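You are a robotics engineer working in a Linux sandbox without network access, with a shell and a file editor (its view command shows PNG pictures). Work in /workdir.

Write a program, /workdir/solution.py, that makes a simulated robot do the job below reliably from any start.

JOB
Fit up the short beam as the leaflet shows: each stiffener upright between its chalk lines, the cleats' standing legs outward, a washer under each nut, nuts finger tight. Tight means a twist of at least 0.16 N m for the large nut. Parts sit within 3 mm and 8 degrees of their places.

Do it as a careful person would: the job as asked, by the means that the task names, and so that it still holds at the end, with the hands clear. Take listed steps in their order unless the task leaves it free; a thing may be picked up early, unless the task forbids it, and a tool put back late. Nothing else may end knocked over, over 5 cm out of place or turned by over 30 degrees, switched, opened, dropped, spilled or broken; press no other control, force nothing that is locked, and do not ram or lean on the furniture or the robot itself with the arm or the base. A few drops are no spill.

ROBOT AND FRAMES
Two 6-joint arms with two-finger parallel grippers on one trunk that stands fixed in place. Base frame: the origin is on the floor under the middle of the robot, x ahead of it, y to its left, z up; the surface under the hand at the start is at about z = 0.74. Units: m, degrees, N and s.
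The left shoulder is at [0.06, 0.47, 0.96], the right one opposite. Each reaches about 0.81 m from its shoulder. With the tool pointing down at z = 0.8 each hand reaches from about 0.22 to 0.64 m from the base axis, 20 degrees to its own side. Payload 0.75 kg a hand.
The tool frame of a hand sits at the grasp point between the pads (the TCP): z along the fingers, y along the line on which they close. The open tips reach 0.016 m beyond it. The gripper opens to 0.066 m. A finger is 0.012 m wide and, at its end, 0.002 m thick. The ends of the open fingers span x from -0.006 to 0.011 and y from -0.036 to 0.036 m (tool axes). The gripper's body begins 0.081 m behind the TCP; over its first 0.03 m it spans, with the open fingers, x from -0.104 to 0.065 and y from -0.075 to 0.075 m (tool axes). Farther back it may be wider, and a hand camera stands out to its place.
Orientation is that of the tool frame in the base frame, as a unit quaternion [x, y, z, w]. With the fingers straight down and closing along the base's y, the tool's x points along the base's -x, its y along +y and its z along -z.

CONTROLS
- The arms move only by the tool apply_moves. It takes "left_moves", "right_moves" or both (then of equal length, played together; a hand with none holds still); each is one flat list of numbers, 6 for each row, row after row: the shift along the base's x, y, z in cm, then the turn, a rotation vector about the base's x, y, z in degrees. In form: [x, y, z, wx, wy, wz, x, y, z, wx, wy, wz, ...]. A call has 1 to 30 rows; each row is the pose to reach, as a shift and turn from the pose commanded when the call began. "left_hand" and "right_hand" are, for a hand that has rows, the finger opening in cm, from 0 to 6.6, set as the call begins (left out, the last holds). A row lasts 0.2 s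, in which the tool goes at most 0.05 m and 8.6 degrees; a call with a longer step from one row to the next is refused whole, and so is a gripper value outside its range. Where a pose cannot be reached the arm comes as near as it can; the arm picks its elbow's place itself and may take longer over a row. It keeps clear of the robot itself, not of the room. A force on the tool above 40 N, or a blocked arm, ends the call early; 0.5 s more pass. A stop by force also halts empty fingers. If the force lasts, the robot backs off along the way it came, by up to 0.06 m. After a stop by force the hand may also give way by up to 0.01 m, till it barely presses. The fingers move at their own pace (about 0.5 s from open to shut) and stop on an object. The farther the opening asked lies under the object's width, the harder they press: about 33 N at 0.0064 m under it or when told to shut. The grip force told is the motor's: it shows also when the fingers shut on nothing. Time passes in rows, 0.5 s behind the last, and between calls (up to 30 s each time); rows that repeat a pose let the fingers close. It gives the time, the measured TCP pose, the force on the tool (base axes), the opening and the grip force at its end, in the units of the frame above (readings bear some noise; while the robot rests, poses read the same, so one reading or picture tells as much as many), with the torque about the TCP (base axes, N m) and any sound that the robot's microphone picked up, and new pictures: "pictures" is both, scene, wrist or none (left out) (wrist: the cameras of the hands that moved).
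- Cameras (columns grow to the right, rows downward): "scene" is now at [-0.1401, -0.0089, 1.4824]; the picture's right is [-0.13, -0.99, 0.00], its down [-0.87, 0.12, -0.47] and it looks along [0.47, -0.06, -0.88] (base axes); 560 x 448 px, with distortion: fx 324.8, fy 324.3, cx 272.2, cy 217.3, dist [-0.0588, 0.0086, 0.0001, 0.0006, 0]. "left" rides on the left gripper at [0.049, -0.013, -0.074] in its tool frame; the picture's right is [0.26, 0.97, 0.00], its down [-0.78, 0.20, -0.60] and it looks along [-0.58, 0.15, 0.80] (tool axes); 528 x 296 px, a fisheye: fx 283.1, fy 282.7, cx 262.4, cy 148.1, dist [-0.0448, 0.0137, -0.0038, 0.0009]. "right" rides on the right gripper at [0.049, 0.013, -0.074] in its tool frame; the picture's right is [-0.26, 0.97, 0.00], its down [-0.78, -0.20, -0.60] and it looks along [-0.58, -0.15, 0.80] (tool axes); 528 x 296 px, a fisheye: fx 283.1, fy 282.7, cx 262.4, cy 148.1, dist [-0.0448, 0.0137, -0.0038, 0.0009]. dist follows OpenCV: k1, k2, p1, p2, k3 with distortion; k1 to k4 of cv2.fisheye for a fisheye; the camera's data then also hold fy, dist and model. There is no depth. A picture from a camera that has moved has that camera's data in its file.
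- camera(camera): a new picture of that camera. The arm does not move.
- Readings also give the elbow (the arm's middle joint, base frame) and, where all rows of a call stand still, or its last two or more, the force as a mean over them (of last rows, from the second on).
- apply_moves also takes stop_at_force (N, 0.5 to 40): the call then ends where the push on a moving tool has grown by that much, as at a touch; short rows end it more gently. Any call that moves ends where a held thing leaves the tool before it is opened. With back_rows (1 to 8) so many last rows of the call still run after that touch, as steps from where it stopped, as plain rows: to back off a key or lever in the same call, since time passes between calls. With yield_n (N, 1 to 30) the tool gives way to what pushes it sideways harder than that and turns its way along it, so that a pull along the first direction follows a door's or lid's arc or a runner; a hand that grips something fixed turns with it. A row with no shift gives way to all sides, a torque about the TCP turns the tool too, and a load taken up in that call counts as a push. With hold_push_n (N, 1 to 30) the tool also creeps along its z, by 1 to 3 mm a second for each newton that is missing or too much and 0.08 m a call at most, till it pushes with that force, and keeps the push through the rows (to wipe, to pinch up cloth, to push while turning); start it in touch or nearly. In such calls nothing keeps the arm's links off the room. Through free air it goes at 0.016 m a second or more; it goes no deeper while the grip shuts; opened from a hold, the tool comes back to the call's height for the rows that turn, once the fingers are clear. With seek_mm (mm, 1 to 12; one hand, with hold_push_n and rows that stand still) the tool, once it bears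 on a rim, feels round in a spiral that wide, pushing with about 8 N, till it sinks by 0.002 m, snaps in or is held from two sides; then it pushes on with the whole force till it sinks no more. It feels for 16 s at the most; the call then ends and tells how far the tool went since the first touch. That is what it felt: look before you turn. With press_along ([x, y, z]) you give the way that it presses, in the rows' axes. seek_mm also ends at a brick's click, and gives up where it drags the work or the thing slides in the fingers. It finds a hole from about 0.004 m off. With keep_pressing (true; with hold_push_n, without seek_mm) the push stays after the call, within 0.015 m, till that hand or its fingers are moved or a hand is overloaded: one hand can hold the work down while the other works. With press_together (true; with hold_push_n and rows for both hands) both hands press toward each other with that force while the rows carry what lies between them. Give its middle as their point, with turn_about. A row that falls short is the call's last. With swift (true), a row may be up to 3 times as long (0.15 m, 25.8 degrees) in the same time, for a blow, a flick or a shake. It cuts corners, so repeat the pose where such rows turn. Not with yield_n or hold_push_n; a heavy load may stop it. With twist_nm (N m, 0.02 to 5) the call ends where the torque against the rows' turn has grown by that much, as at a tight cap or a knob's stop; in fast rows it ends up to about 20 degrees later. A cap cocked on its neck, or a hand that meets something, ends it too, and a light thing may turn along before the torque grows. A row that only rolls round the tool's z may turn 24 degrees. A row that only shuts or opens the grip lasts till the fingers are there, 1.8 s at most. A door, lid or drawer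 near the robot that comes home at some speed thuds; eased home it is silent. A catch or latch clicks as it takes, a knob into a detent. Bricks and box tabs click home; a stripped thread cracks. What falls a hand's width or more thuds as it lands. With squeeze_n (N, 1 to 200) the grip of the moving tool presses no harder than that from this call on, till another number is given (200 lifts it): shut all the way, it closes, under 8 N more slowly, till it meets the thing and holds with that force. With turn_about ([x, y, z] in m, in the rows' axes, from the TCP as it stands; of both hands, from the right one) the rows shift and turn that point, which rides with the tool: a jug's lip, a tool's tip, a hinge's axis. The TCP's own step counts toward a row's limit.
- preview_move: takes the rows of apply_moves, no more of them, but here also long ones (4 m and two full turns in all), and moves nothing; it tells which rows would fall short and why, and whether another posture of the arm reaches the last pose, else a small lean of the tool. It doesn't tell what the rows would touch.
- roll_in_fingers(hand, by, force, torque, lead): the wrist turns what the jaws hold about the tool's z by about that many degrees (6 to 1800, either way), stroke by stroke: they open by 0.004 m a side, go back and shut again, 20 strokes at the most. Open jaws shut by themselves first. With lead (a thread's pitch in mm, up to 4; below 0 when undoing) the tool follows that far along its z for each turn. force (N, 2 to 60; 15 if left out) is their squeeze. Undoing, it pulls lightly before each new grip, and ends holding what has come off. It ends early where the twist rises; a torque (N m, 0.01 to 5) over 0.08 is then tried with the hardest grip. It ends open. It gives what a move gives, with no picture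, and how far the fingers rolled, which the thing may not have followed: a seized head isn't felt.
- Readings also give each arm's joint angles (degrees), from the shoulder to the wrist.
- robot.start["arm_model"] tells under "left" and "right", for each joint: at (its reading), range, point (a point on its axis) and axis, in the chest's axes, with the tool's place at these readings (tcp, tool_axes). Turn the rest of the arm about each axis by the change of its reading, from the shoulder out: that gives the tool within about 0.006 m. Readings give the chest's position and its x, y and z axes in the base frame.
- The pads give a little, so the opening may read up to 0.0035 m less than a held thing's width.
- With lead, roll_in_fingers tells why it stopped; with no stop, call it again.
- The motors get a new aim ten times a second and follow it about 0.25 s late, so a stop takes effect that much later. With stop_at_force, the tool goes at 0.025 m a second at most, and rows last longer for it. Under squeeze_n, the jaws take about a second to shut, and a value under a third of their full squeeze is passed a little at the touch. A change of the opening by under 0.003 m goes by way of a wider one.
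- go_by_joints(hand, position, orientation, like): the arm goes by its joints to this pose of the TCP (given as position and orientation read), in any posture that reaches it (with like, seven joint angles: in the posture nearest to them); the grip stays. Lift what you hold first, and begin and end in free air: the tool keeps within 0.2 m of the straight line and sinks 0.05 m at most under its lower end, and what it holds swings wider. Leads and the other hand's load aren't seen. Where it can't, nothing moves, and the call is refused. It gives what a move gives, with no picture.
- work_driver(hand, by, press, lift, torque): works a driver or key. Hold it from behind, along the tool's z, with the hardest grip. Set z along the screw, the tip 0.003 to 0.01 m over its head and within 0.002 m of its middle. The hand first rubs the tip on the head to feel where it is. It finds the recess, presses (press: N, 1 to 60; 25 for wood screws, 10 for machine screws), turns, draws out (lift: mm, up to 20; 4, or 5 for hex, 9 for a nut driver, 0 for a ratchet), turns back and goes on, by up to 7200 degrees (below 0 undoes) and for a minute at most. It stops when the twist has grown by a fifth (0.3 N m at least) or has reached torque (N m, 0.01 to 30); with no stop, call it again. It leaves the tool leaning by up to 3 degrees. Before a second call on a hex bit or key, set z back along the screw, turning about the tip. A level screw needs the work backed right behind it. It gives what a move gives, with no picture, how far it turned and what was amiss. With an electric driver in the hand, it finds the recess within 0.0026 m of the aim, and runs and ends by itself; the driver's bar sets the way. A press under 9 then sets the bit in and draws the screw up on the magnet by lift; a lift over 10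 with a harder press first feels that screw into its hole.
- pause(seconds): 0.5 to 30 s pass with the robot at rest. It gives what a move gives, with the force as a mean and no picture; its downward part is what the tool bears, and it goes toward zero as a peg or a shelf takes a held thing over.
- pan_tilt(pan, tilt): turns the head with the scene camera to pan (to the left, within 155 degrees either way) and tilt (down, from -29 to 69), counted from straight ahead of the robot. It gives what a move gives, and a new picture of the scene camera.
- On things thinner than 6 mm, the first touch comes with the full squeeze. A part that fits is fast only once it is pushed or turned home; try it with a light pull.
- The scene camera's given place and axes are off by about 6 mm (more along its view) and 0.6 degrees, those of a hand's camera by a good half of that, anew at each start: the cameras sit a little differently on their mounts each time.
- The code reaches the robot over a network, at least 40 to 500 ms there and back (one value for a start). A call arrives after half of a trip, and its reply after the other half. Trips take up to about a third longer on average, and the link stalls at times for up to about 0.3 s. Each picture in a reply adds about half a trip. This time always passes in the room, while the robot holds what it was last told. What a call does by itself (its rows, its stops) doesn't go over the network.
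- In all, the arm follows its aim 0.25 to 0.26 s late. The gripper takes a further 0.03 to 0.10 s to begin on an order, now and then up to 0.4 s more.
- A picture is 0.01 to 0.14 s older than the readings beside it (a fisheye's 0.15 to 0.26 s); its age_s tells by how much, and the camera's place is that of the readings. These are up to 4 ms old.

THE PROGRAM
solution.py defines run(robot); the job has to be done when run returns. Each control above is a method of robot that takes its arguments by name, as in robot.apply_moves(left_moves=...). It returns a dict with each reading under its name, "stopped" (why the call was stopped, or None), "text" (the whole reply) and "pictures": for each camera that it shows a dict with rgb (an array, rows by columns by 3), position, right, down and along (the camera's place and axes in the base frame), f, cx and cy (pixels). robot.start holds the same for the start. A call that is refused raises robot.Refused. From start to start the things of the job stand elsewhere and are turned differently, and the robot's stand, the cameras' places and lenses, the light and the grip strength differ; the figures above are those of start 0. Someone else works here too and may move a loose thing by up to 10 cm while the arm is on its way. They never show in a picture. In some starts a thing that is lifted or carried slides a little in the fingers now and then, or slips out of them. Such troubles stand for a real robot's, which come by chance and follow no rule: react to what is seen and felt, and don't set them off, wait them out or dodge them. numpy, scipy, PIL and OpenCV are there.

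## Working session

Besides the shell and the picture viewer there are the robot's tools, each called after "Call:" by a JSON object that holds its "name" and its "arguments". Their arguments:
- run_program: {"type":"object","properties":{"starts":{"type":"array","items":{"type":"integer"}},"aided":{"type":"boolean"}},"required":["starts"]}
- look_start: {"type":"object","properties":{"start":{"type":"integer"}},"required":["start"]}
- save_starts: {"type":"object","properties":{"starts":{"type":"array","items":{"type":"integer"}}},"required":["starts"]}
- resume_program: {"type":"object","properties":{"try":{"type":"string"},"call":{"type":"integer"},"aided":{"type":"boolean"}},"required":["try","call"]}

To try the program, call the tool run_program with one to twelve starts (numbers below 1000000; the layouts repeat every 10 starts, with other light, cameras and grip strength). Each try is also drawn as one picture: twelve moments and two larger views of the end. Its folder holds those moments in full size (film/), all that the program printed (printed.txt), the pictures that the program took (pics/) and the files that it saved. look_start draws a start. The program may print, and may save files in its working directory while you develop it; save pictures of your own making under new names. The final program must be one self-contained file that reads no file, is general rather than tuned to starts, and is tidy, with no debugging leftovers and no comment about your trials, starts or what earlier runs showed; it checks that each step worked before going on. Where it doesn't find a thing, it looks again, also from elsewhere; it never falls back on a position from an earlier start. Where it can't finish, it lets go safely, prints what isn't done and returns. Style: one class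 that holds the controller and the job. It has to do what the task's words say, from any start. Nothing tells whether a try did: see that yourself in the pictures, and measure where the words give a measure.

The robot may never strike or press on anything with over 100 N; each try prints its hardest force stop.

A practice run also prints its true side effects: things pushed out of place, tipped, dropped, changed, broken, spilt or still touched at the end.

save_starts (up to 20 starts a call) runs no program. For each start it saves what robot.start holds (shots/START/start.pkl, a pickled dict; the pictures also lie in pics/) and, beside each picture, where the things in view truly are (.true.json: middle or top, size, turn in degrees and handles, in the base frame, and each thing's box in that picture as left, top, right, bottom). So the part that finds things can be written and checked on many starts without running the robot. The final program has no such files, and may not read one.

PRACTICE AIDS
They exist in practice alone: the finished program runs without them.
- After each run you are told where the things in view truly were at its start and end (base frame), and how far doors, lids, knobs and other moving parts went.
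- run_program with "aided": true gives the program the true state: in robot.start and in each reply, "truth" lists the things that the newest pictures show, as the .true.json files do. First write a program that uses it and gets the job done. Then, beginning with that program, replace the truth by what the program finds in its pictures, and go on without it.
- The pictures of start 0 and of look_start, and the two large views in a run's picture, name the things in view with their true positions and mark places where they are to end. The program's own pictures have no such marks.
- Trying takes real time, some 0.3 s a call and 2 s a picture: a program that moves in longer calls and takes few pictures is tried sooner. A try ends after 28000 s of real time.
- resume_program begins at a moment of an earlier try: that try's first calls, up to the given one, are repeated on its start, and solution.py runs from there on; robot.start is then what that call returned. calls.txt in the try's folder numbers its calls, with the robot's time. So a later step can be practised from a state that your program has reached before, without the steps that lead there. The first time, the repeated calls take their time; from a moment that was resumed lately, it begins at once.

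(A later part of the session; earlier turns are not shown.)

```bash
cd /workdir && ls && wc -l src/*.py && cat build.sh mk.sh
```

```text
__pycache__
a.txt
b.txt
ba.py
build.sh
cal1.pkl
cal1.py
cal2.py
cal3.pkl
cal3.py
cal4.py
dev.py
e1.py
e2.py
e3.py
e4.py
e5.py
ed.py
extra.py
fin1.py
fin2.py
first.pkl
fr1.py
geo.py
kin.py
lk.py
main.py
main_t23.py
mc_c0.txt
mc_c2.txt
mc_n0.txt
mc_n1.txt
mc_s0.txt
mc_s1.txt
mc_w.txt
mk.sh
mont.py
ovm.py
pics
pv.py
rec.py
resume.py
resumes.py
rp.py
runs
shots
sl.sh
solution.py
src
src_bak1
src_bak2
src_bak3
src_bak4
src_bak5
src_bak6
src_old
src_old2
st.py
start0
t1.py
t10.py
t11.py
t12.py
t13.py
t14.py
t15.py
t16.py
t17.py
t18.py
t18.txt
t19.py
t2.py
t20.py
t21.py
t22.py
t23.py
t23_heavy.txt
t24.py
t25.py
t26.py
t27.py
t28.py
t29.py
t3.py
t30.py
t31.py
t32.py
t33.py
t34.py
t35.py
t36.py
t4.py
t5.py
t6.py
t7.py
t8.py
t9.py
tail.py
up.py
v
vis.py
x1.py
x2.py
x3.py
x4.py
   236 src/a_base.py
   362 src/b_shapes.py
   470 src/c_vision.py
   302 src/d_control.py
   329 src/e_find.py
   261 src/f_plan.py
   317 src/g_handle.py
   162 src/h_nuts.py
   136 src/i_job.py
  2575 total
#!/bin/bash
cd /workdir; cat src/[a-y]_*.py > main.py; python3 -c "import main"
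#!/bin/bash
cd /workdir; ./build.sh && cat main.py tail.py "$@" > solution.py && python3 -c "import solution"
```

```bash
cd /workdir && cat src/g_handle.py
```

```text
    # ------------------------------------------------------------ handling

    def use(self, hand):
        """Makes room for a hand by parking the other."""
        self.park("left" if hand == "right" else "right")

    def view_of(self, hand, tool, back):
        """A free pose drawn back along the fingers, from which the camera sees the place between them."""
        view, solids = tool @ frame((0, 0, -back)), self.solids()
        while self.room(hand, round(self.arms[hand].opening, 3), view, solids) < 0.005:
            view = shifted(view, 0.005 * UP)
        return from_polar(hand, to_polar(hand, view), REACH)

    def reach_for(self, part, way):
        """Closes in on a part, looking as it goes. Returns False if the part lies otherwise than planned for."""
        hand, grip, planned = way.grip.hand, inverse(part.pose) @ way.tool, inverse(self.beam) @ part.pose
        liftable = self.can_lift(part, part.pose)
        self.use(hand)
        for step, back in enumerate((0.075, 0.035, 0.035)[part.seen_close:]):
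            before = inverse(self.beam) @ part.pose
            go = self.move if step else self.travel
            go(hand, self.view_of(hand, part.pose @ grip, back), opening=way.grip.opening, look=True)
            if not self.sight_part(self.look(hand), part, 0.012 if part.seen_close else 0.02) and not part.confirmed:
                self.confirm(part)
                return False
            change = untwist(inverse(planned) @ inverse(self.beam) @ part.pose)
            if np.linalg.norm(change[:3]) > 0.008 or np.linalg.norm(change[3:]) > 6 * DEG:
                return False
            if liftable and not self.can_lift(part, part.pose):
                return False
            tool, solids = part.pose @ grip, self.solids(part) if self.fallen(part) else self.solids()
            if self.strain(hand, tool) > 1.1 or self.room(hand, way.grip.opening, tool, solids) < 0.001:
                return False
            if back < 0.05 and apart(before, inverse(self.beam) @ part.pose) < 0.004:
                break
        part.confirmed = False
        self.move(hand, tool @ frame((0, 0, -0.012)), 0.015)
        self.move(hand, tool, 0.004)
        self.settle(hand, tool, 0.001, 2)
        if np.linalg.norm(gap(self.tool(hand), tool)[:3]) > 0.003:
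            part.seen_close = False
            raise RuntimeError(f"the hand did not get to the {part.kind}")
        return True

    def gripping(self, hand):
        width = self.arms[hand].grip.width
        return min(width - 0.004, width * 0.8) < self.reply[hand + "_grip_width"] < width * 1.25 + 0.001

    def shut(self, grip):
        """Shuts the fingers. Returns whether they hold something of the grip's width."""
        self.arms[grip.hand].grip = grip
        self.send(grip.hand, [self.arms[grip.hand].aim], 0.0)
        return self.gripping(grip.hand)

    def grasp(self, part, grip):
        hand, arm = grip.hand, self.arms[grip.hand]
        if not self.shut(grip):
            self.relax(hand, grip.opening)
            self.confirm(part)
            raise RuntimeError(f"the fingers missed the {part.kind}")
        turn = wrap(yaw_of(inverse(part.pose) @ self.tool(hand) @ inverse(grip.pose)), PERIOD[part.kind] * DEG)
        lying = part.pose @ level((0, 0, 0), yaw_of(inverse(part.pose) @ self.tool(hand) @ inverse(grip.pose)) - turn)
        off = untwist(inverse(self.tool(hand)) @ lying @ grip.pose) * (1, 0, 1, 0, 1, 0)
        arm.part, arm.hold, part.holder = part, twist(off) @ inverse(grip.pose), None

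    def let_go(self, hand, opening):
        """Opens without a jerk, notes where the part was left, and draws back for a look at it."""
        arm = self.arms[hand]
        part, pose = arm.part, self.tool(hand) @ arm.hold
        self.relax(hand, opening)
        part.pose, part.stray, arm.part = level(pose[:3, 3], yaw_of(pose)), False, None
        self.move(hand, self.view_of(hand, self.tool(hand), 0.04), 0.012, look=True)
        return self.look(hand)

    def tool_for(self, hand, pose, planned):
        """The tool's pose that brings the held part to a pose, as near upright as room and reach allow."""
        arm = self.arms[hand]
        error = gap(planned @ arm.hold, pose)[3:]
        if arm.part.kind in ("washer", "nut"):
            error = np.cross((planned @ arm.hold)[:3, 2], UP)
        options = []
        for share in (1, 0.5, 0):
            tool = moved(planned, np.r_[0, 0, 0, error * share])
            tool = shifted(tool, pose[:3, 3] - (tool @ arm.hold)[:3, 3])
            if np.linalg.norm(error) * (1 - share) < 4 * DEG:
                room = self.room(hand, KINDS[arm.part.kind].release, tool, self.solids())
                cost = max(self.strain(hand, tool, 0.02) - 1, 0) * 3 + max(0.002 - room, 0) * 500 + (1 - share) / 10
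                options.append(SimpleNamespace(tool=tool, cost=cost))
        if cheapest(options).cost > 2:
            raise RuntimeError(f"the {arm.part.kind} has slid too far in the fingers")
        return cheapest(options).tool

    def work_loose(self, hand, way):
        """Pulls steadily at a nut that may stick under the beam, no harder than the grip bears. Tells if it came."""
        start = self.tool(hand)
        along = abs(way @ start[:3, 1])
        for limit in [0.006] + [0.0105] * 12:
            pull = way / max(along / 0.018, np.sqrt(max(way @ way - along ** 2, 0)) / limit, 1)
            goal = shifted(start, (self.tool(hand) - start)[:3, 3] * (1, 1, 0) + pull)
            if self.move(hand, goal, 0.006, free=False):
                break
            came = apart(self.tool(hand), goal) < 0.45 * np.linalg.norm(pull)
            if not came:
                self.reply = self.robot.pause(seconds=6)
            if came or apart(self.tool(hand), start) > 0.014 or not self.gripping(hand):
                return self.gripping(hand)
        return False

    def drag(self, hand, goal):
        """Slides the held part over the bench, which bears its weight, and sees how far it has come."""
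        arm, start = self.arms[hand], self.tool(hand)
        part, way = arm.part, (goal - start)[:3, 3] * (1, 1, 0)
        if part.kind != "nut" or self.work_loose(hand, way):
            self.move(hand, shifted(start, way - 0.001 * UP), 0.008, free=False)
        self.leave(hand, arm.grip.opening + 0.006)

    def leave(self, hand, opening):
        """Lets go of a part on the bench, and finds how it lies."""
        arm = self.arms[hand]
        part, leaning = arm.part, lean_of(self.tool(hand) @ arm.hold) > 20 * DEG
        pic = self.let_go(hand, opening)
        part.pose = level((*part.pose[:2, 3], self.beam[2, 3] - BEARER), yaw_of(part.pose))
        part.seen_close, part.stray = False, leaning
        if leaning or not self.sight_part(pic, part, 0.025):
            part.stray = True
            self.confirm(part)

    def set_down(self, hand, put, grip):
        """Puts the held part on the bench."""
        arm, pose = self.arms[hand], put @ inverse(grip.pose)
        arm.load = KINDS[arm.part.kind].mass
        self.hop(hand, shifted(put, 0.025 * UP), look=True)
        self.look(hand)
        tool = put if lean_of(pose) > 20 * DEG else self.tool_for(hand, pose, put)
        self.move(hand, shifted(tool, 0.006 * UP), 0.01, free=tool is not put)
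        self.move(hand, shifted(tool, -0.002 * UP), 0.003, free=False)
        self.leave(hand, grip.opening)

    def put_aside(self, hand):
        """Puts the held part on a free place of the bench nearby; if it cannot stand there, then as it lay."""
        arm, here = self.arms[hand], self.tool(hand)
        part, grip = arm.part, SimpleNamespace(**{**vars(arm.grip), "pose": inverse(arm.hold)})
        for leans in ([], RESTS[part.kind][1:]):
            if way := self.way_down(part, grip, here, self.free_spots(part, leans)):
                return self.set_down(hand, way.tool, grip)
        raise RuntimeError(f"there is no room to put the {part.kind} down")

    def take_along(self, part, leg):
        """Drags or carries a part to another place on the bench."""
        grip, put = leg.take.grip, inverse(self.beam) @ leg.put
        if self.reach_for(part, leg.take):
            self.grasp(part, grip)
            if leg.manner == "drag":
                self.drag(grip.hand, self.beam @ put)
            else:
                self.set_down(grip.hand, self.beam @ put, grip)

    def shove(self, part, grips):
        """Rakes a part that none of these grips gets at to a better place."""
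        if not (way := self.way_to_shove(part, grips)):
            self.confirm(part)
            raise RuntimeError(f"no way was found to move a {part.kind}")
        if self.reach_for(part, way):
            hand = way.grip.hand
            behind = shifted(self.tool(hand), -way.dip * UP)
            self.move(hand, behind, 0.004, free=False)
            self.move(hand, shifted(behind, way.shift), 0.006, free=False)
            self.move(hand, shifted(self.tool(hand), (way.dip + 0.01) * UP), 0.008, free=False)
            part.pose, part.stray = shifted(part.pose, 0.8 * way.shift), True
            self.confirm(part)

    def stand_up(self, part):
        """Takes a part that has fallen over. A stiffener is passed to the other hand, which sets it upright;
        any other part is put down leaning, so that it tips to a better rest."""
        grips, leans = rescue_grips(part.kind, rest_of(part.kind, part.pose))
        takes = self.ways_to_take(part, grips, 0.03, 0.0)[:12]
        if not takes or not self.can_lift(part, part.pose):
            leg = takes and self.detour(part, takes, [], True)
            return self.take_along(part, leg) if leg else self.shove(part, grips)
        spots = self.free_spots(part, leans) if leans else []
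        puts = (self.way_down(part, way.grip, way.tool, spots) if leans else self.meeting(way.grip) for way in takes)
        take, put = next(((take, put) for take, put in zip(takes, puts) if put), (takes[0], None))
        if self.reach_for(part, take):
            self.grasp(part, take.grip)
            if put and leans:
                return self.set_down(take.grip.hand, put.tool, take.grip)
            if put:
                self.hand_over(take.grip.hand, put)
            self.put_aside((put or take).grip.hand)

    def meeting(self, grip):
        """Where a stiffener held by its long edges is best shown to the other hand, and that hand's grip on it."""
        giver, takes, ways = grip.hand, [], []
        solids = placed(hand_shape(giver, grip.opening), grip.pose)
        for take, turn in product(grips_for("stiffener", True, True), (0, np.pi)):
            pose = level((0, 0, 0), turn) @ take.pose
            if take.hand != giver and clearance(hand_shape(take.hand, take.opening), pose, solids) > 0.008:
                takes.append(SimpleNamespace(**{**vars(take), "pose": pose}))
        for x, yaw, roll, take in product((0.33, 0.38), range(0, 360, 20), (35, 45, 55), takes):
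            pose = frame((x, 0, self.beam[2, 3] + 0.17), rot_z(yaw * DEG) @ rot_x(roll * DEG))
            strain = max(self.strain(giver, pose @ grip.pose), self.strain(take.hand, pose @ take.pose))
            if strain < 0.95 and SIDE[giver] * (pose @ (take.pose - grip.pose))[1, 2] > 0.7:
                ways.append(SimpleNamespace(pose=pose, grip=take, cost=strain + take.cost))
        return cheapest(ways)

    def hand_over(self, giver, meeting):
        arm, grip = self.arms[giver], meeting.grip
        part, taker, arm.load = arm.part, grip.hand, KINDS[arm.part.kind].mass
        self.travel(giver, meeting.pose @ inverse(arm.hold), look=True)
        self.look(giver)
        self.settle(giver, meeting.pose @ inverse(arm.hold), 0.002)
        tool = self.tool(giver) @ arm.hold @ grip.pose
        self.travel(taker, tool @ frame((0, 0, -0.09)), opening=grip.opening)
        self.move(taker, tool, 0.01, free=False)
        if np.linalg.norm(gap(self.tool(taker), tool)[:3]) > 0.008 or not self.shut(grip):
            self.relax(taker, grip.opening)
            self.move(taker, tool @ frame((0, 0, -0.09)), 0.015)
            self.park(taker)
            raise RuntimeError("the stiffener could not be passed to the other hand")
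        other, arm.part = self.arms[taker], None
        other.part, other.hold, other.load = part, inverse(grip.pose), arm.load
        self.relax(giver, arm.grip.opening)
        self.move(giver, self.tool(giver) @ frame((0, 0, -0.09)), 0.015)
        self.park(giver)

    def askew(self, hand, tool):
        """The turn about its middle that gives a held stiffener room between the flanges, and the hand most ease."""
        middle, solids = frame((tool @ self.arms[hand].hold)[:3, 3]), self.solids()
        ways = []
        for turn in np.array([18, -18, 14, -14, 10, -10]) * DEG:
            turned = middle @ level((0, 0, 0), turn) @ inverse(middle) @ tool
            strain = self.strain(hand, turned, KINDS["stiffener"].hover)
            if strain < 1 and self.room(hand, PLATE_THICK, turned, solids) > 0.002:
                ways.append(SimpleNamespace(turn=turn, cost=strain - 10 * abs(turn)))
        return cheapest(ways).turn if ways else 0.0

    def insert(self, hand, seat, put, grip):
        """Carries the held part over its seat and lowers it till it is home; it feels round if it stands on top.
        A stiffener goes down askew and is squared on the web."""
        arm, kind = self.arms[hand], self.arms[hand].part.kind
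        facts, put, arm.load = KINDS[kind], inverse(self.beam) @ put, KINDS[kind].mass
        last = (put @ inverse(grip.pose))[2, 3] - seat[2, 3]
        inside, nudge, turn = max(facts.entry - facts.probe, last), np.zeros(3), 0.0

        def at(height):
            goal = self.beam @ put @ inverse(grip.pose) @ level((0, 0, 0), turn)
            return shifted(self.tool_for(hand, goal, goal @ grip.pose), nudge + (height - last) * UP)

        def off_seat():
            if not self.gripping(hand):
                raise RuntimeError(f"the {kind} slipped out")
            return (self.tool(hand) @ arm.hold - at(0) @ arm.hold)[:3, 3]

        def lower(height, stride):
            self.move(hand, at(height), stride, free=False)
            return off_seat()

        def is_in(off):
            return off[2] - inside + (np.linalg.norm(off[:2]) + 0.001) * (kind == "nut") < 0.004

        def enter():
            self.travel(hand, at(facts.hover + 0.008), look=True)
            self.look(hand)
            for x, y in ((0, 0), (0, 0), (1, 0), (-1, 0), (0, 1), (0, -1), (2, 0), (-2, 0)):
                nudge[:2] = 0.0022 * np.array([x + y, 0] if kind == "stiffener" else [x, y]) * (1 + (turn != 0))
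                self.move(hand, at(facts.entry + 0.006), 0.012, look=True)
                self.look(hand)
                self.settle(hand, at(facts.entry + 0.004))
                if is_in(lower(inside - 0.004 * (kind == "nut"), 0.003)):
                    return
                if kind == "cleat":
                    circle = [shifted(at(inside), 0.003 * rot_z(a)[:, 0]) for a in np.arange(13) * np.pi / 6]
                    self.follow(hand, circle + [at(inside)], free=False)
                    if is_in(off_seat()):
                        return
                self.move(hand, shifted(self.tool(hand), 0.008 * UP), 0.008, free=False)
            raise RuntimeError(f"the {kind} would not go in")

        if kind == "stiffener" and not (self.sits_in(arm.part, self.beam @ seat) and off_seat()[2] < 0.002):
            turn = self.askew(hand, at(0))
        if not self.sits_in(arm.part, self.beam @ seat):
            enter()
        for _ in range(5 if last < inside - 0.001 else 0):
            lower(last + 0.004, 0.005)
            if turn:
                lower(-0.003, 0.002)
                turn, nudge[:] = 0.0, 0
                self.follow(hand, between(self.tool(hand), at(0.001), 0.002, 2 * DEG), free=False)
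                nudge[0] = off_seat()[0]
            off = lower(last - 0.001, 0.002)
            if off[2] > last + 0.002:
                off = lower(last - 0.003, 0.002)
            if kind != "stiffener" or abs(off[1]) < 0.0012 and off[2] < 0.004:
                break
            if off[2] > 0.004:
                turn = self.askew(hand, at(0))

    def is_seated(self, pic, part, seat, within=0.002, share=0.6):
        """Measures a part against its seat; a stiffener at its top, whose edges show best.
        A part that is not seen there at all counts as a stray."""
        kind, goal = part.kind, self.beam @ seat
        turn = yaw_of(part.pose) - yaw_of(goal)
        goal = goal @ level((0, 0, 0), turn - wrap(turn, PERIOD[kind] * DEG))
        spread = {"stiffener": spread_of((0.0005, 0.002, 0.001), (0.15, 0.5, 1.5)),
                  "cleat": spread_of((0.001, 0.001, 0.002), (1, 1, 1.5)),
                  "washer": spread_of((0.0006, 0.0006, 0.003), (1, 1, 1.5))}[kind]
        fit = search(pic, SHAPES[kind], goal, spread, self.solids(part))
        part.stray = not fit or fit.share < share
        if part.stray:
            return False
        top = frame(PLATE_TALL * (kind == "stiffener") * UP)
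        part.pose = level((fit.pose @ top - top)[:3, 3], yaw_of(fit.pose))
        error = untwist(inverse(goal @ top) @ fit.pose @ top)
        if kind == "washer":
            return error[2] < 0.012
        return np.linalg.norm(error[:3]) < within * (1 + (kind == "cleat")) and np.linalg.norm(error[3:]) < 4 * DEG
```

```bash
cd /workdir && cat src/i_job.py
```

```text
    # ------------------------------------------------------------ the job

    def open_seats(self, kind):
        taken = [part.seat for part in self.all_of(kind)]
        return [index for index in range(len(KINDS[kind].seats)) if index not in taken]

    def undone(self, kind):
        """How many seats of a kind still lack their part, or their nut's last turn."""
        return len(KINDS[kind].seats) - sum(part.seat is not None and (kind != "nut" or part.tight)
                                            for part in self.all_of(kind))

    def work_left(self):
        """What is still to do, in parts; a nut on its stud counts by its height."""
        heights = [nut.pose[2, 3] - self.seat_of(nut)[2, 3] for nut in self.started_nuts()]
        return sum(map(self.undone, STEPS)) - sum(0.9 - height / 0.02 for height in heights)

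    def started_nuts(self):
        return [nut for nut in self.all_of("nut") if nut.seat is not None and not nut.tight]

    def next_leg(self, kind):
        """Pairs loose parts with open seats by nearness, and gives the first pair that has a plan."""
        parts, indices = self.loose(kind), self.open_seats(kind)
        seats = [self.beam @ KINDS[kind].seats[index] for index in indices]
        distances = np.array([[apart(part.pose, seat) ** 2 for seat in seats] for part in parts])
        pairs = list(zip(*linear_sum_assignment(distances)))
        pairs.sort(key=lambda pair: (not parts[pair[0]].seen_close, pair[1]))
        pairs += [pair for pair in product(range(len(parts)), range(len(seats))) if pair not in pairs]
        for burden, (i, j) in product((1, 0.85, 0) if KINDS[kind].mass else (1,), pairs):
            if leg := self.plan(parts[i], seats[j], burden):
                return parts[i], indices[j], leg
        return None

    def advance(self, kind):
        """Takes one part one leg further."""
        if kind == "nut" and self.started_nuts():
            return self.run_down(self.started_nuts()[0])
        if not self.loose(kind) or self.missing(kind) and not self.searched:
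            self.scout(kind)
            if not self.missing(kind):
                return None
        if not self.loose(kind):
            raise RuntimeError(f"a {kind} was not found")
        if fallen := [part for part in self.loose(kind) if self.fallen(part)]:
            return self.stand_up(fallen[0])
        if not (choice := self.next_leg(kind)):
            part = self.loose(kind)[-1]
            return self.shove(part, grips_for(kind, True)) if part.seen_close else self.confirm(part)
        part, index, leg = choice
        if leg.manner != "seat":
            return self.take_along(part, leg)
        grip, seat, put = leg.take.grip, KINDS[kind].seats[index], inverse(self.beam) @ leg.put
        if not self.reach_for(part, leg.take):
            return None
        self.grasp(part, grip)
        self.insert(grip.hand, seat, self.beam @ level((0, part.allowance, 0)) @ put, grip)
        if kind == "nut":
            return self.start_nut(grip.hand, index, grip)
        if not self.is_seated(self.let_go(grip.hand, KINDS[kind].release), part, seat):
            if part.stray:
                self.confirm(part)
            elif kind == "stiffener":
                miss = (inverse(self.beam) @ part.pose - seat)[1, 3]
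                part.allowance = np.clip(part.allowance - 0.7 * miss, -0.005, 0.005) * (abs(miss) < 0.006)
            raise RuntimeError(f"the {kind} is not on its seat")
        part.seat = index
        if kind == "washer":
            part.pose = self.beam @ seat

    def recover(self):
        """Leaves the hands empty and open after a fault."""
        for hand, arm in self.arms.items():
            if arm.part and not self.gripping(hand):
                self.lose(arm.part, (self.tool(hand) @ arm.hold)[:3, 3])
                arm.part = None
            if arm.part:
                self.put_aside(hand)
            elif arm.opening < 0.01:
                self.relax(hand, min(self.reply[hand + "_grip_width"] + 0.012, 0.066))

    def inspect(self):
        """Looks once more at the stiffeners, which nothing holds in their places."""
        for part in self.all_of("stiffener"):
            seat, middle = KINDS["stiffener"].seats[part.seat], middle_of("stiffener", part.pose)
            pics = (self.peer_at(middle, distance, shun) for distance, shun in ((0.11, None), (0.13, part.pose)))
            if not any(self.is_seated(pic, part, seat, 0.0027) for pic in pics if pic):
                part.seat = None
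                if part.stray:
                    self.confirm(part)
                raise RuntimeError("a stiffener has left its place")
        self.inspected = True

    def prepare(self):
        for hand in SIDE:
            self.jump(hand, PARKED[hand])
        self.find_workplace()
        self.survey()
        for hand in SIDE:
            if not self.learn_arm(hand):
                raise RuntimeError(f"the {hand} camera did not find the beam")
            self.park(hand)

    def fit_up(self):
        """Works through the leaflet's steps; gives up after several faults or many moves without headway."""
        least, patience = np.inf, 0
        while not self.inspected:
            if self.work_left() < least - 0.03:
                least, patience = self.work_left(), 24
            if (patience := patience - 1) < 0:
                return
            try:
                self.recover()
                kind = next(filter(self.undone, STEPS), None)
                self.advance(kind) if kind else self.inspect()
            except self.faults as fault:
                print("Trouble:", fault)
                patience -= 3

    def withdraw(self):
        self.recover()
        for hand in SIDE:
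            self.park(hand)

    def do_job(self):
        for steps in ((self.prepare, self.fit_up), (self.withdraw,)):
            try:
                for step in steps:
                    step()
            except self.faults as fault:
                print("Stopped:", fault)
        left = [f"{count} x {kind}" for kind in STEPS if (count := self.undone(kind))]
        print("Not done: " + ", ".join(left) if left else "The beam is fitted up.")


def run(robot):
    BeamFitter(robot).do_job()
```

```bash
cd /workdir && cat src/e_find.py
```

```text
    # ------------------------------------------------------------ finding things

    def add(self, kind, pose, holder=None, stray=False):
        """A stray has fallen, and may lie anywhere in any attitude. The allowance is how far along the beam
        the hand has to aim beside a stiffener's seat for it to end up there."""
        self.things.append(SimpleNamespace(kind=kind, pose=pose, holder=holder, stray=stray, seat=None,
                                           seen_close=False, confirmed=False, tight=False, allowance=0.0))
        return self.things[-1]

    def forget(self, part):
        self.things, self.searched = [thing for thing in self.things if thing is not part], False
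        if part.stray and self.dropped is None:
            self.dropped = part.pose[:3, 3]

    def lose(self, part, point):
        """Forgets a part that has fallen from a point, and notes the place below it."""
        self.forget(part)
        over_beam = depth_in(placed(CHANNEL, self.beam)[0], point[None] + 0.03 * UP)[0] > 0
        self.dropped = np.r_[point[:2], self.beam[2, 3] + (WEB_TOP if over_beam else -BEARER)]

    def all_of(self, kind):
        return [thing for thing in self.things if thing.kind == kind]

    def seat_of(self, part):
        return self.beam @ KINDS[part.kind].seats[part.seat]

    def loose(self, kind):
        return [part for part in self.all_of(kind) if part.seat is None]

    def missing(self, kind):
        return len(KINDS[kind].seats) - len(self.all_of(kind))

    def scene_picture(self):
        """A picture from the head, with its pose put right by the beam, and the parked hands masked out."""
        pic = picture(self.robot.camera(camera="scene")["pictures"]["scene"])
        spread = adjoint(inverse(self.beam) @ pic.pose) @ spread_of(0.008, 0.8)
        fit = search(pic, SHAPES["beam"], self.beam, spread, self.solids(fixed=False))
        if fit and fit.share > 0.5:
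            pic.pose = self.beam @ inverse(fit.pose) @ pic.pose
        for hand in SIDE:
            cover_solids(pic, placed(hand_shape(hand, 0.066), self.tool(hand)), 4)
        return pic

    def find_workplace(self):
        """Finds the beam, the leaflet and the bench."""
        for pan, tilt in ((0, 50), (0, 42), (15, 55), (-15, 55)):
            fit = find_beam(picture(self.robot.pan_tilt(pan=pan, tilt=tilt)["pictures"]["scene"]))
            if fit:
                break
        else:
            raise RuntimeError("the beam was not found")
        self.beam = self.beam_guess = level((*fit.pose[:2, 3], BENCH_Z + BEARER), wrap(yaw_of(fit.pose), np.pi))
        pic = self.scene_picture()
        cover_solids(pic, placed(SHAPES["beam"], self.beam), 1)
        if fit := find_leaflet(pic, self.beam):
            cover_solids(pic, placed(SHAPES["leaflet"], self.add("leaflet", fit.pose).pose))
        self.bench = find_bench(pic, self.beam)

    def notice_fixtures(self, pic):
        """Adds the washers' rack and the stiffeners' holders, with what they hold, if they are still unknown."""
        for kind, count, form, content in (("rack", 1, "rack", "washer"), ("holder", 1, "full holder", "stiffener"),
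                                           ("holder", 2, "full holder", "stiffener")):
            if len(self.all_of(kind)) >= count or not self.missing(content):
                continue
            view = copied(pic)
            cover_solids(view, self.solids(fixed=False) + placed(SHAPES["beam"], self.beam), 1)
            keep_to(view, self.bench)
            if fit := find_fixture(view, form, self.beam):
                fixture = self.add(kind, level((*fit.pose[:2, 3], self.beam[2, 3] - BEARER), yaw_of(fit.pose)))
                for place in (PEGS if kind == "rack" else [SLOT])[:self.missing(content)]:
                    self.add(content, fixture.pose @ place, fixture)

    def notice_racked(self, pic):
        """Adds a washer that has fallen back onto a peg of the rack."""
        for rack, peg in product(self.all_of("rack"), PEGS):
            if self.missing("washer") and self.is_new("washer", rack.pose @ peg):
                spread = spread_of((0.003, 0.003, 0.0005), 0.5)
                fit = search(pic, SHAPES["washer"], rack.pose @ peg, spread, self.solids(rack))
                if fit and fit.quality > 0.6 and self.convincing_stray(pic, "washer", fit):
                    self.add("washer", level(fit.pose[:3, 3]), rack)

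    def convincing(self, pic, kind, fit):
        if kind == "nut" and not pic.fisheye and (fit.quality < 0.56 or darkness(pic, self.beam, fit.pose) > 0.7):
            return False
        if kind == "nut" and pic.fisheye and self.on_bench(fit.pose):
            return fit.size > 8 and fit.share > 0.7 and contrast(pic, fit.pose) < 0.68
        return fit.size > 4 and fit.share > 0.66 and fit.quality > 0.48

    def ground(self, *without):
        return ground_map(self.solids(*without), self.beam[2, 3] - BEARER)

    def search_area(self, pic):
        """The room over the bench; a hand's camera also sees the strip that the robot hides from its head."""
        return hull(np.r_[self.bench.corners, self.bench.corners - (0.05 * pic.fisheye, 0, 0)])

    def is_new(self, kind, pose):
        """Whether a place is neither that of a known part nor one where a close look has just found none."""
        others = self.all_of(kind) + [part for part in self.refuted if part.kind == kind]
        return all(middles_apart(kind, part.pose, pose) > 0.018 for part in others)

    def spot(self, pic, kind, known):
        """The poses of what looks like a part of a kind on the bench, best first; of the things known only these."""
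        pic, area, found = copied(pic), self.search_area(pic), []
        cover_solids(pic, self.solids(*known, fixed=False))
        cover_solids(pic, placed(SHAPES["beam"], self.beam), 1)
        keep_to(pic, area)
        for fit in scan(pic, kind, self.beam, area):
            others = [body for pose in found for body in placed(SHAPES[kind], shifted(pose, -0.002 * UP))]
            if self.convincing(pic, kind, fit) and clearance(SHAPES[kind], fit.pose, others) > -0.001:
                found.append(level((*fit.pose[:2, 3], self.beam[2, 3] - BEARER), yaw_of(fit.pose)))
        return found

    def unexplained(self, pic, kind, *without):
        """A picture without the known things; of those on which a part of this kind may lie, only without the edges."""
        pic, solids, light = copied(pic), self.solids(*without), not KINDS[kind].mass
        mask_edges(pic, SHAPES["beam"], self.beam, solids)
        for thing in self.things:
            if any(thing is other for other in without):
                continue
            below = self.dropped is not None and apart(thing.pose, frame(self.dropped)) < 0.12
            bears = (thing.kind == "cleat" and below) if kind == "stiffener" else (thing.kind == "rack" and light)
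            if thing.seat is not None or bears:
                mask_edges(pic, SHAPES[thing.kind], thing.pose, solids)
            else:
                cover_solids(pic, placed(SHAPES[thing.kind], thing.pose), 3)
        return pic

    @staticmethod
    def convincing_stray(pic, kind, fit):
        """Whether a fit rests on enough edges, and on edges that run in more than one direction."""
        length = np.ptp(SHAPES[kind].edges[:, :2]) * pic.focal[0] / np.linalg.norm((fit.pose - pic.pose)[:3, 3])
        least, most = np.linalg.eigvalsh(fit.info[:3, :3])[1:]
        if kind == "nut" and contrast(pic, fit.pose) > 0.85 or fit.size < length * (0.7 if kind == "washer" else 0.35):
            return False
        ample = min(fit.size / 150, 1) * pic.fisheye * (KINDS[kind].mass > 0)
        return (fit.share > 0.78 - 0.08 * ample and fit.quality > 0.45 - 0.03 * ample
                and least > most * (0.03 if pic.fisheye else 0.18))

    def spans_beam(self, kind, fit):
        """Whether a fit is that of a stiffener standing square in the beam, where the flanges hide its ends."""
        pose = inverse(self.beam) @ fit.pose
        within = (np.abs(pose[:3, 3] - WEB_TOP * UP) < (0.004, 0.13, 0.003)).all() and abs(pose[0, 0]) > 0.98
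        return kind == "stiffener" and within and lean_of(pose) < 3 * DEG and fit.share > 0.92 and fit.size > 40

    def strays_in(self, view, kind, area, leaning, *without):
        """The convincing fits of a fallen part within an area of an unexplained picture, best first."""
        fits = rummage(view, kind, self.ground(*without), area, self.solids(*without), leaning)
        return [fit for fit in fits if self.convincing_stray(view, kind, fit) or self.spans_beam(kind, fit)]

    def notice(self, pic, kind):
        """Adds the loose parts of a kind that a picture shows, in place of any that have gone from the bench."""
        strays_only, heavy = kind in ("stiffener", "washer"), KINDS[kind].mass > 0
        if (strays_only or self.dropped is not None) and self.missing(kind) and (pic.fisheye or heavy):
            for leaning in (False, True)[:1 + pic.fisheye]:
                for fit in self.strays_in(self.unexplained(pic, kind), kind, self.search_area(pic), leaning):
                    if self.is_new(kind, fit.pose):
                        self.add(kind, fit.pose, stray=True)
                        return
        if strays_only:
            return
        known = [part for part in self.loose(kind) if self.on_bench(part.pose) and not part.stray]
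        found, view = self.spot(pic, kind, known), copied(pic)
        cover_solids(view, self.solids(*known), 1)
        gone = [part for part in known if all(apart(part.pose, pose) > 0.018 for pose in found)
                and in_view(view, pixels_of(view, part.pose[None, :3, 3]), 10)[0]]
        for pose in found[:len(KINDS[kind].seats)]:
            if self.is_new(kind, pose):
                if not self.missing(kind) and gone:
                    self.forget(gone.pop())
                if self.missing(kind):
                    self.add(kind, pose, stray=self.dropped is not None)

    def notice_seated(self, pic, kind):
        """Adds a part that has fallen right onto its studs."""
        for index, rise in product(self.open_seats(kind), (0.012, 0.006, 0.0) if kind == "nut" else (0.0,)):
            seat = KINDS[kind].seats[index]
            pose = shifted(self.beam @ seat, rise * UP)
            likely = self.dropped is not None and (kind != "nut" or apart(pose, frame(self.dropped)) < 0.03)
            if likely and kind != "stiffener" and self.missing(kind) and index in self.open_seats(kind):
                part = self.add(kind, pose)
                part.seat = index
                if kind == "nut" and not self.sight_nut(pic, part, 0.78):
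                    self.forget(part)
                elif kind != "nut" and not self.is_seated(pic, part, seat, share=0.78):
                    self.forget(part)

    def survey(self):
        for hand in SIDE:
            self.park(hand)
        pic = self.scene_picture()
        self.notice_fixtures(pic)
        for kind in ("nut", "cleat", "stiffener", "washer"):
            if self.missing(kind) or any(self.on_bench(part.pose) for part in self.loose(kind)):
                self.notice(pic, kind)

    def peer_at(self, point, distance=0.17, shun=None):
        """Brings the better placed hand's camera to look at a point, if need be from aside of the line that is the
        x axis of a pose. Gives its picture, or None."""
        views = []
        for hand, tilt, turn in product(SIDE, (-20, -5, 10, 25, 40), (0, 40, -40, 90, -90)):
            tool = pointing(point, bearing_of(hand, point) + turn * DEG, tilt * DEG)
            tool = tool @ frame((0.3 * distance, 0, -distance))
            for _ in range(3):
                tool = tool @ frame(np.array([0.4, 0, -1]) * (self.aloft(hand, tool) - tool)[2, 3])
            strain = self.strain(hand, tool)
            if strain < 0.9 and self.room(hand, 0.066, tool, self.solids()) > 0.01:
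                aside = 1 if shun is None else np.linalg.norm((inverse(shun) @ tool @ MOUNT[hand])[1:3, 3]) / 0.1
                cost = strain + (tilt + 20) / 40 + abs(turn) / 90 + 4 * max(1 - aside, 0)
                views.append(SimpleNamespace(hand=hand, tool=tool, cost=cost))
        if not views:
            return None
        view = cheapest(views)
        self.use(view.hand)
        self.travel(view.hand, view.tool, opening=0.066, look=True)
        return self.look(view.hand)

    def identify(self, pics, part):
        """Finds how a part lies about its believed place, as all the pictures bear out best. Tells if it is there."""
        kind, middle, solids, options = part.kind, middle_of(part.kind, part.pose), self.solids(part), []
        views = [self.unexplained(pic, kind, part) for pic in pics]
        reach = np.array([1, 1, 4]) * (0.06 if KINDS[kind].mass else 0.025)
        for leaning, view in product((False, True), views):
            if leaning and options and cheapest(options).share > 0.85:
                break
            fits = self.strays_in(view, kind, box(middle - reach, middle + reach), leaning, part)[:12]
            believed = search(view, SHAPES[kind], part.pose, spread_of(0.001, 0.5), solids)
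            for fit in fits + [believed] * bool(believed and believed.share > 0.88 and believed.size > 18):
                checks = [refine(other, SHAPES[kind], fit.pose, spread_of(0.0015, 1), solids) for other in views]
                checks = [check for check in checks if check and check.size > 0.3 * fit.size]
                if (share := min((check.share for check in checks), default=0)) > 0.62:
                    cost = -sum(check.value - 0.3 * check.size for check in checks)
                    options.append(SimpleNamespace(pose=fit.pose, share=share, cost=cost))
        if options:
            part.pose, part.stray, part.seen_close = cheapest(options).pose, True, True
        return bool(options)

    def confirm(self, part):
        """Looks closely at a part from two sides; if it is not there, what else the pictures show takes its place."""
        pics, shun, part.seen_close = [], None, False
        while len(pics) < 2 and not part.seen_close:
            if not (pic := self.peer_at(middle_of(part.kind, part.pose), 0.14, shun)):
                break
            pics, shun = pics + [pic], frame(pic.pose[:3, 3], part.pose[:3, :3])
            self.sight_part(pic, part, 0.025)
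        part.confirmed = part.seen_close or self.identify(pics, part)
        if not part.confirmed:
            self.forget(part)
            self.refuted.append(part)
            for pic in pics[-1:]:
                self.notice(pic, part.kind)

    def scout(self, kind):
        """Searches where a part fell, then with the head, then with the hands' cameras in the beam and all over."""
        x, y, z = self.beam[:3, 3]
        points, self.refuted = [None], []
        if self.dropped is not None:
            points = [self.dropped, None] + list(carry(self.beam, [(0, y, WEB_TOP) for y in (-0.12, 0.12, 0)]))
        grid = np.array([(row, y + across, z - BEARER) for across in (-0.24, -0.06, 0.12, 0.3, 0.48, -0.42)
                         for row in (max(self.bench.low[0], 0.22) + 0.03, x - 0.12, x + 0.02, x + 0.14)])
        near = np.linalg.norm(grid - self.dropped, axis=1) if self.dropped is not None else grid[:, 0]
        for point in points + list(grid[np.argsort(near, kind="stable")]):
            checked = self.all_of(kind)
            if point is None:
                self.survey()
            elif pic := self.peer_at(point):
                self.notice_fixtures(pic)
                self.notice_racked(pic)
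                self.notice_seated(pic, kind)
                self.notice(pic, kind)
            for _ in range(4):
                if fresh := [part for part in self.loose(kind) if all(part is not other for other in checked)]:
                    checked.append(fresh[0])
                    self.confirm(fresh[0])
            if not self.missing(kind):
                self.dropped = None
                break
        else:
            self.dropped = self.beam[:3, 3] + WEB_TOP * UP if self.dropped is None else self.dropped
        self.searched = True

    def look(self, hand):
        """The hand's picture, with the camera's pose checked against the beam and what it holds found anew."""
        arm, pic = self.arms[hand], self.hand_picture(hand)
        camera = MOUNT[hand] @ arm.mount
        rest = copied(pic)
        if arm.part:
            thing, tool = SHAPES[arm.part.kind], pic.pose @ inverse(camera)
            spread = adjoint(inverse(arm.hold)) @ spread_of((0.001, 0.0003, 0.001), (1, 1.5, 0.4))
            fits = [search(pic, thing, tool @ arm.hold, spread * (k, 1, k, 1, k, 1)) for k in (1, 4)]
            fit = max(filter(None, fits), key=lambda fit: fit.value + 2 * (fit is fits[0]), default=None)
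            if fit and fit.share > 0.6:
                arm.hold = inverse(tool) @ fit.pose
            cover_solids(rest, placed(thing, tool @ arm.hold), 3)
        self.sight_beam(hand, rest)
        pic.pose = rest.pose
        return pic

    def sight_stray(self, pic, part):
        """Like sight_part, for a fallen part whose attitude is known."""
        kind, view = part.kind, self.unexplained(pic, part.kind, part)
        fit = polish_fallen(view, kind, part.pose, self.ground(part), self.solids(part))
        if not fit or fit.share < 0.62 or middles_apart(kind, fit.pose, part.pose) > 0.008:
            return False
        if np.linalg.norm(gap(part.pose, fit.pose)[3:]) < np.pi / 2:
            part.pose = fit.pose
        return True

    def sight_part(self, pic, part, reach=0.012):
        """Finds a resting part's exact pose near where it is believed to be. Returns whether it is there."""
        if part.stray:
            return part.seen_close and self.sight_stray(pic, part)
        kind, pose, blockers = part.kind, part.pose, self.solids(part)
        if kind == "stiffener" and part.holder:
            kind, pose, blockers = "full holder", part.pose @ inverse(SLOT), []
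        within = 180 if kind == "nut" or part.kind != "stiffener" and not part.seen_close else 8
        found = hunt(pic, edge_field(pic), SHAPES[kind], pose, yaws_of(kind, within), reach)
        fits = [polish(pic, SHAPES[kind], start, blockers, 0.001) for _, start in [(0, pose)] + found[:3]]
        fit = max(filter(None, fits), key=lambda fit: fit.value, default=None)
        expected = fit and part.kind == "stiffener" and apart(fit.pose, pose) < 0.006 and fit.share > 0.62
        if not fit or not (self.convincing(pic, kind, fit) or expected):
            return False
        if kind == "full holder":
            part.holder.pose, fit.pose = fit.pose, fit.pose @ SLOT
            fit = refine(pic, SHAPES["stiffener"], fit.pose, spread_of((0.0005, 0.0003, 0.0003), 0.2),
                         self.solids(part), reaches=(4, 3)) or fit
        turn = wrap(yaw_of(fit.pose) - yaw_of(part.pose), PERIOD[part.kind] * DEG) * (part.kind != "washer")
        part.pose, part.seen_close = level(fit.pose[:3, 3], yaw_of(part.pose) + turn), True
        return True
```

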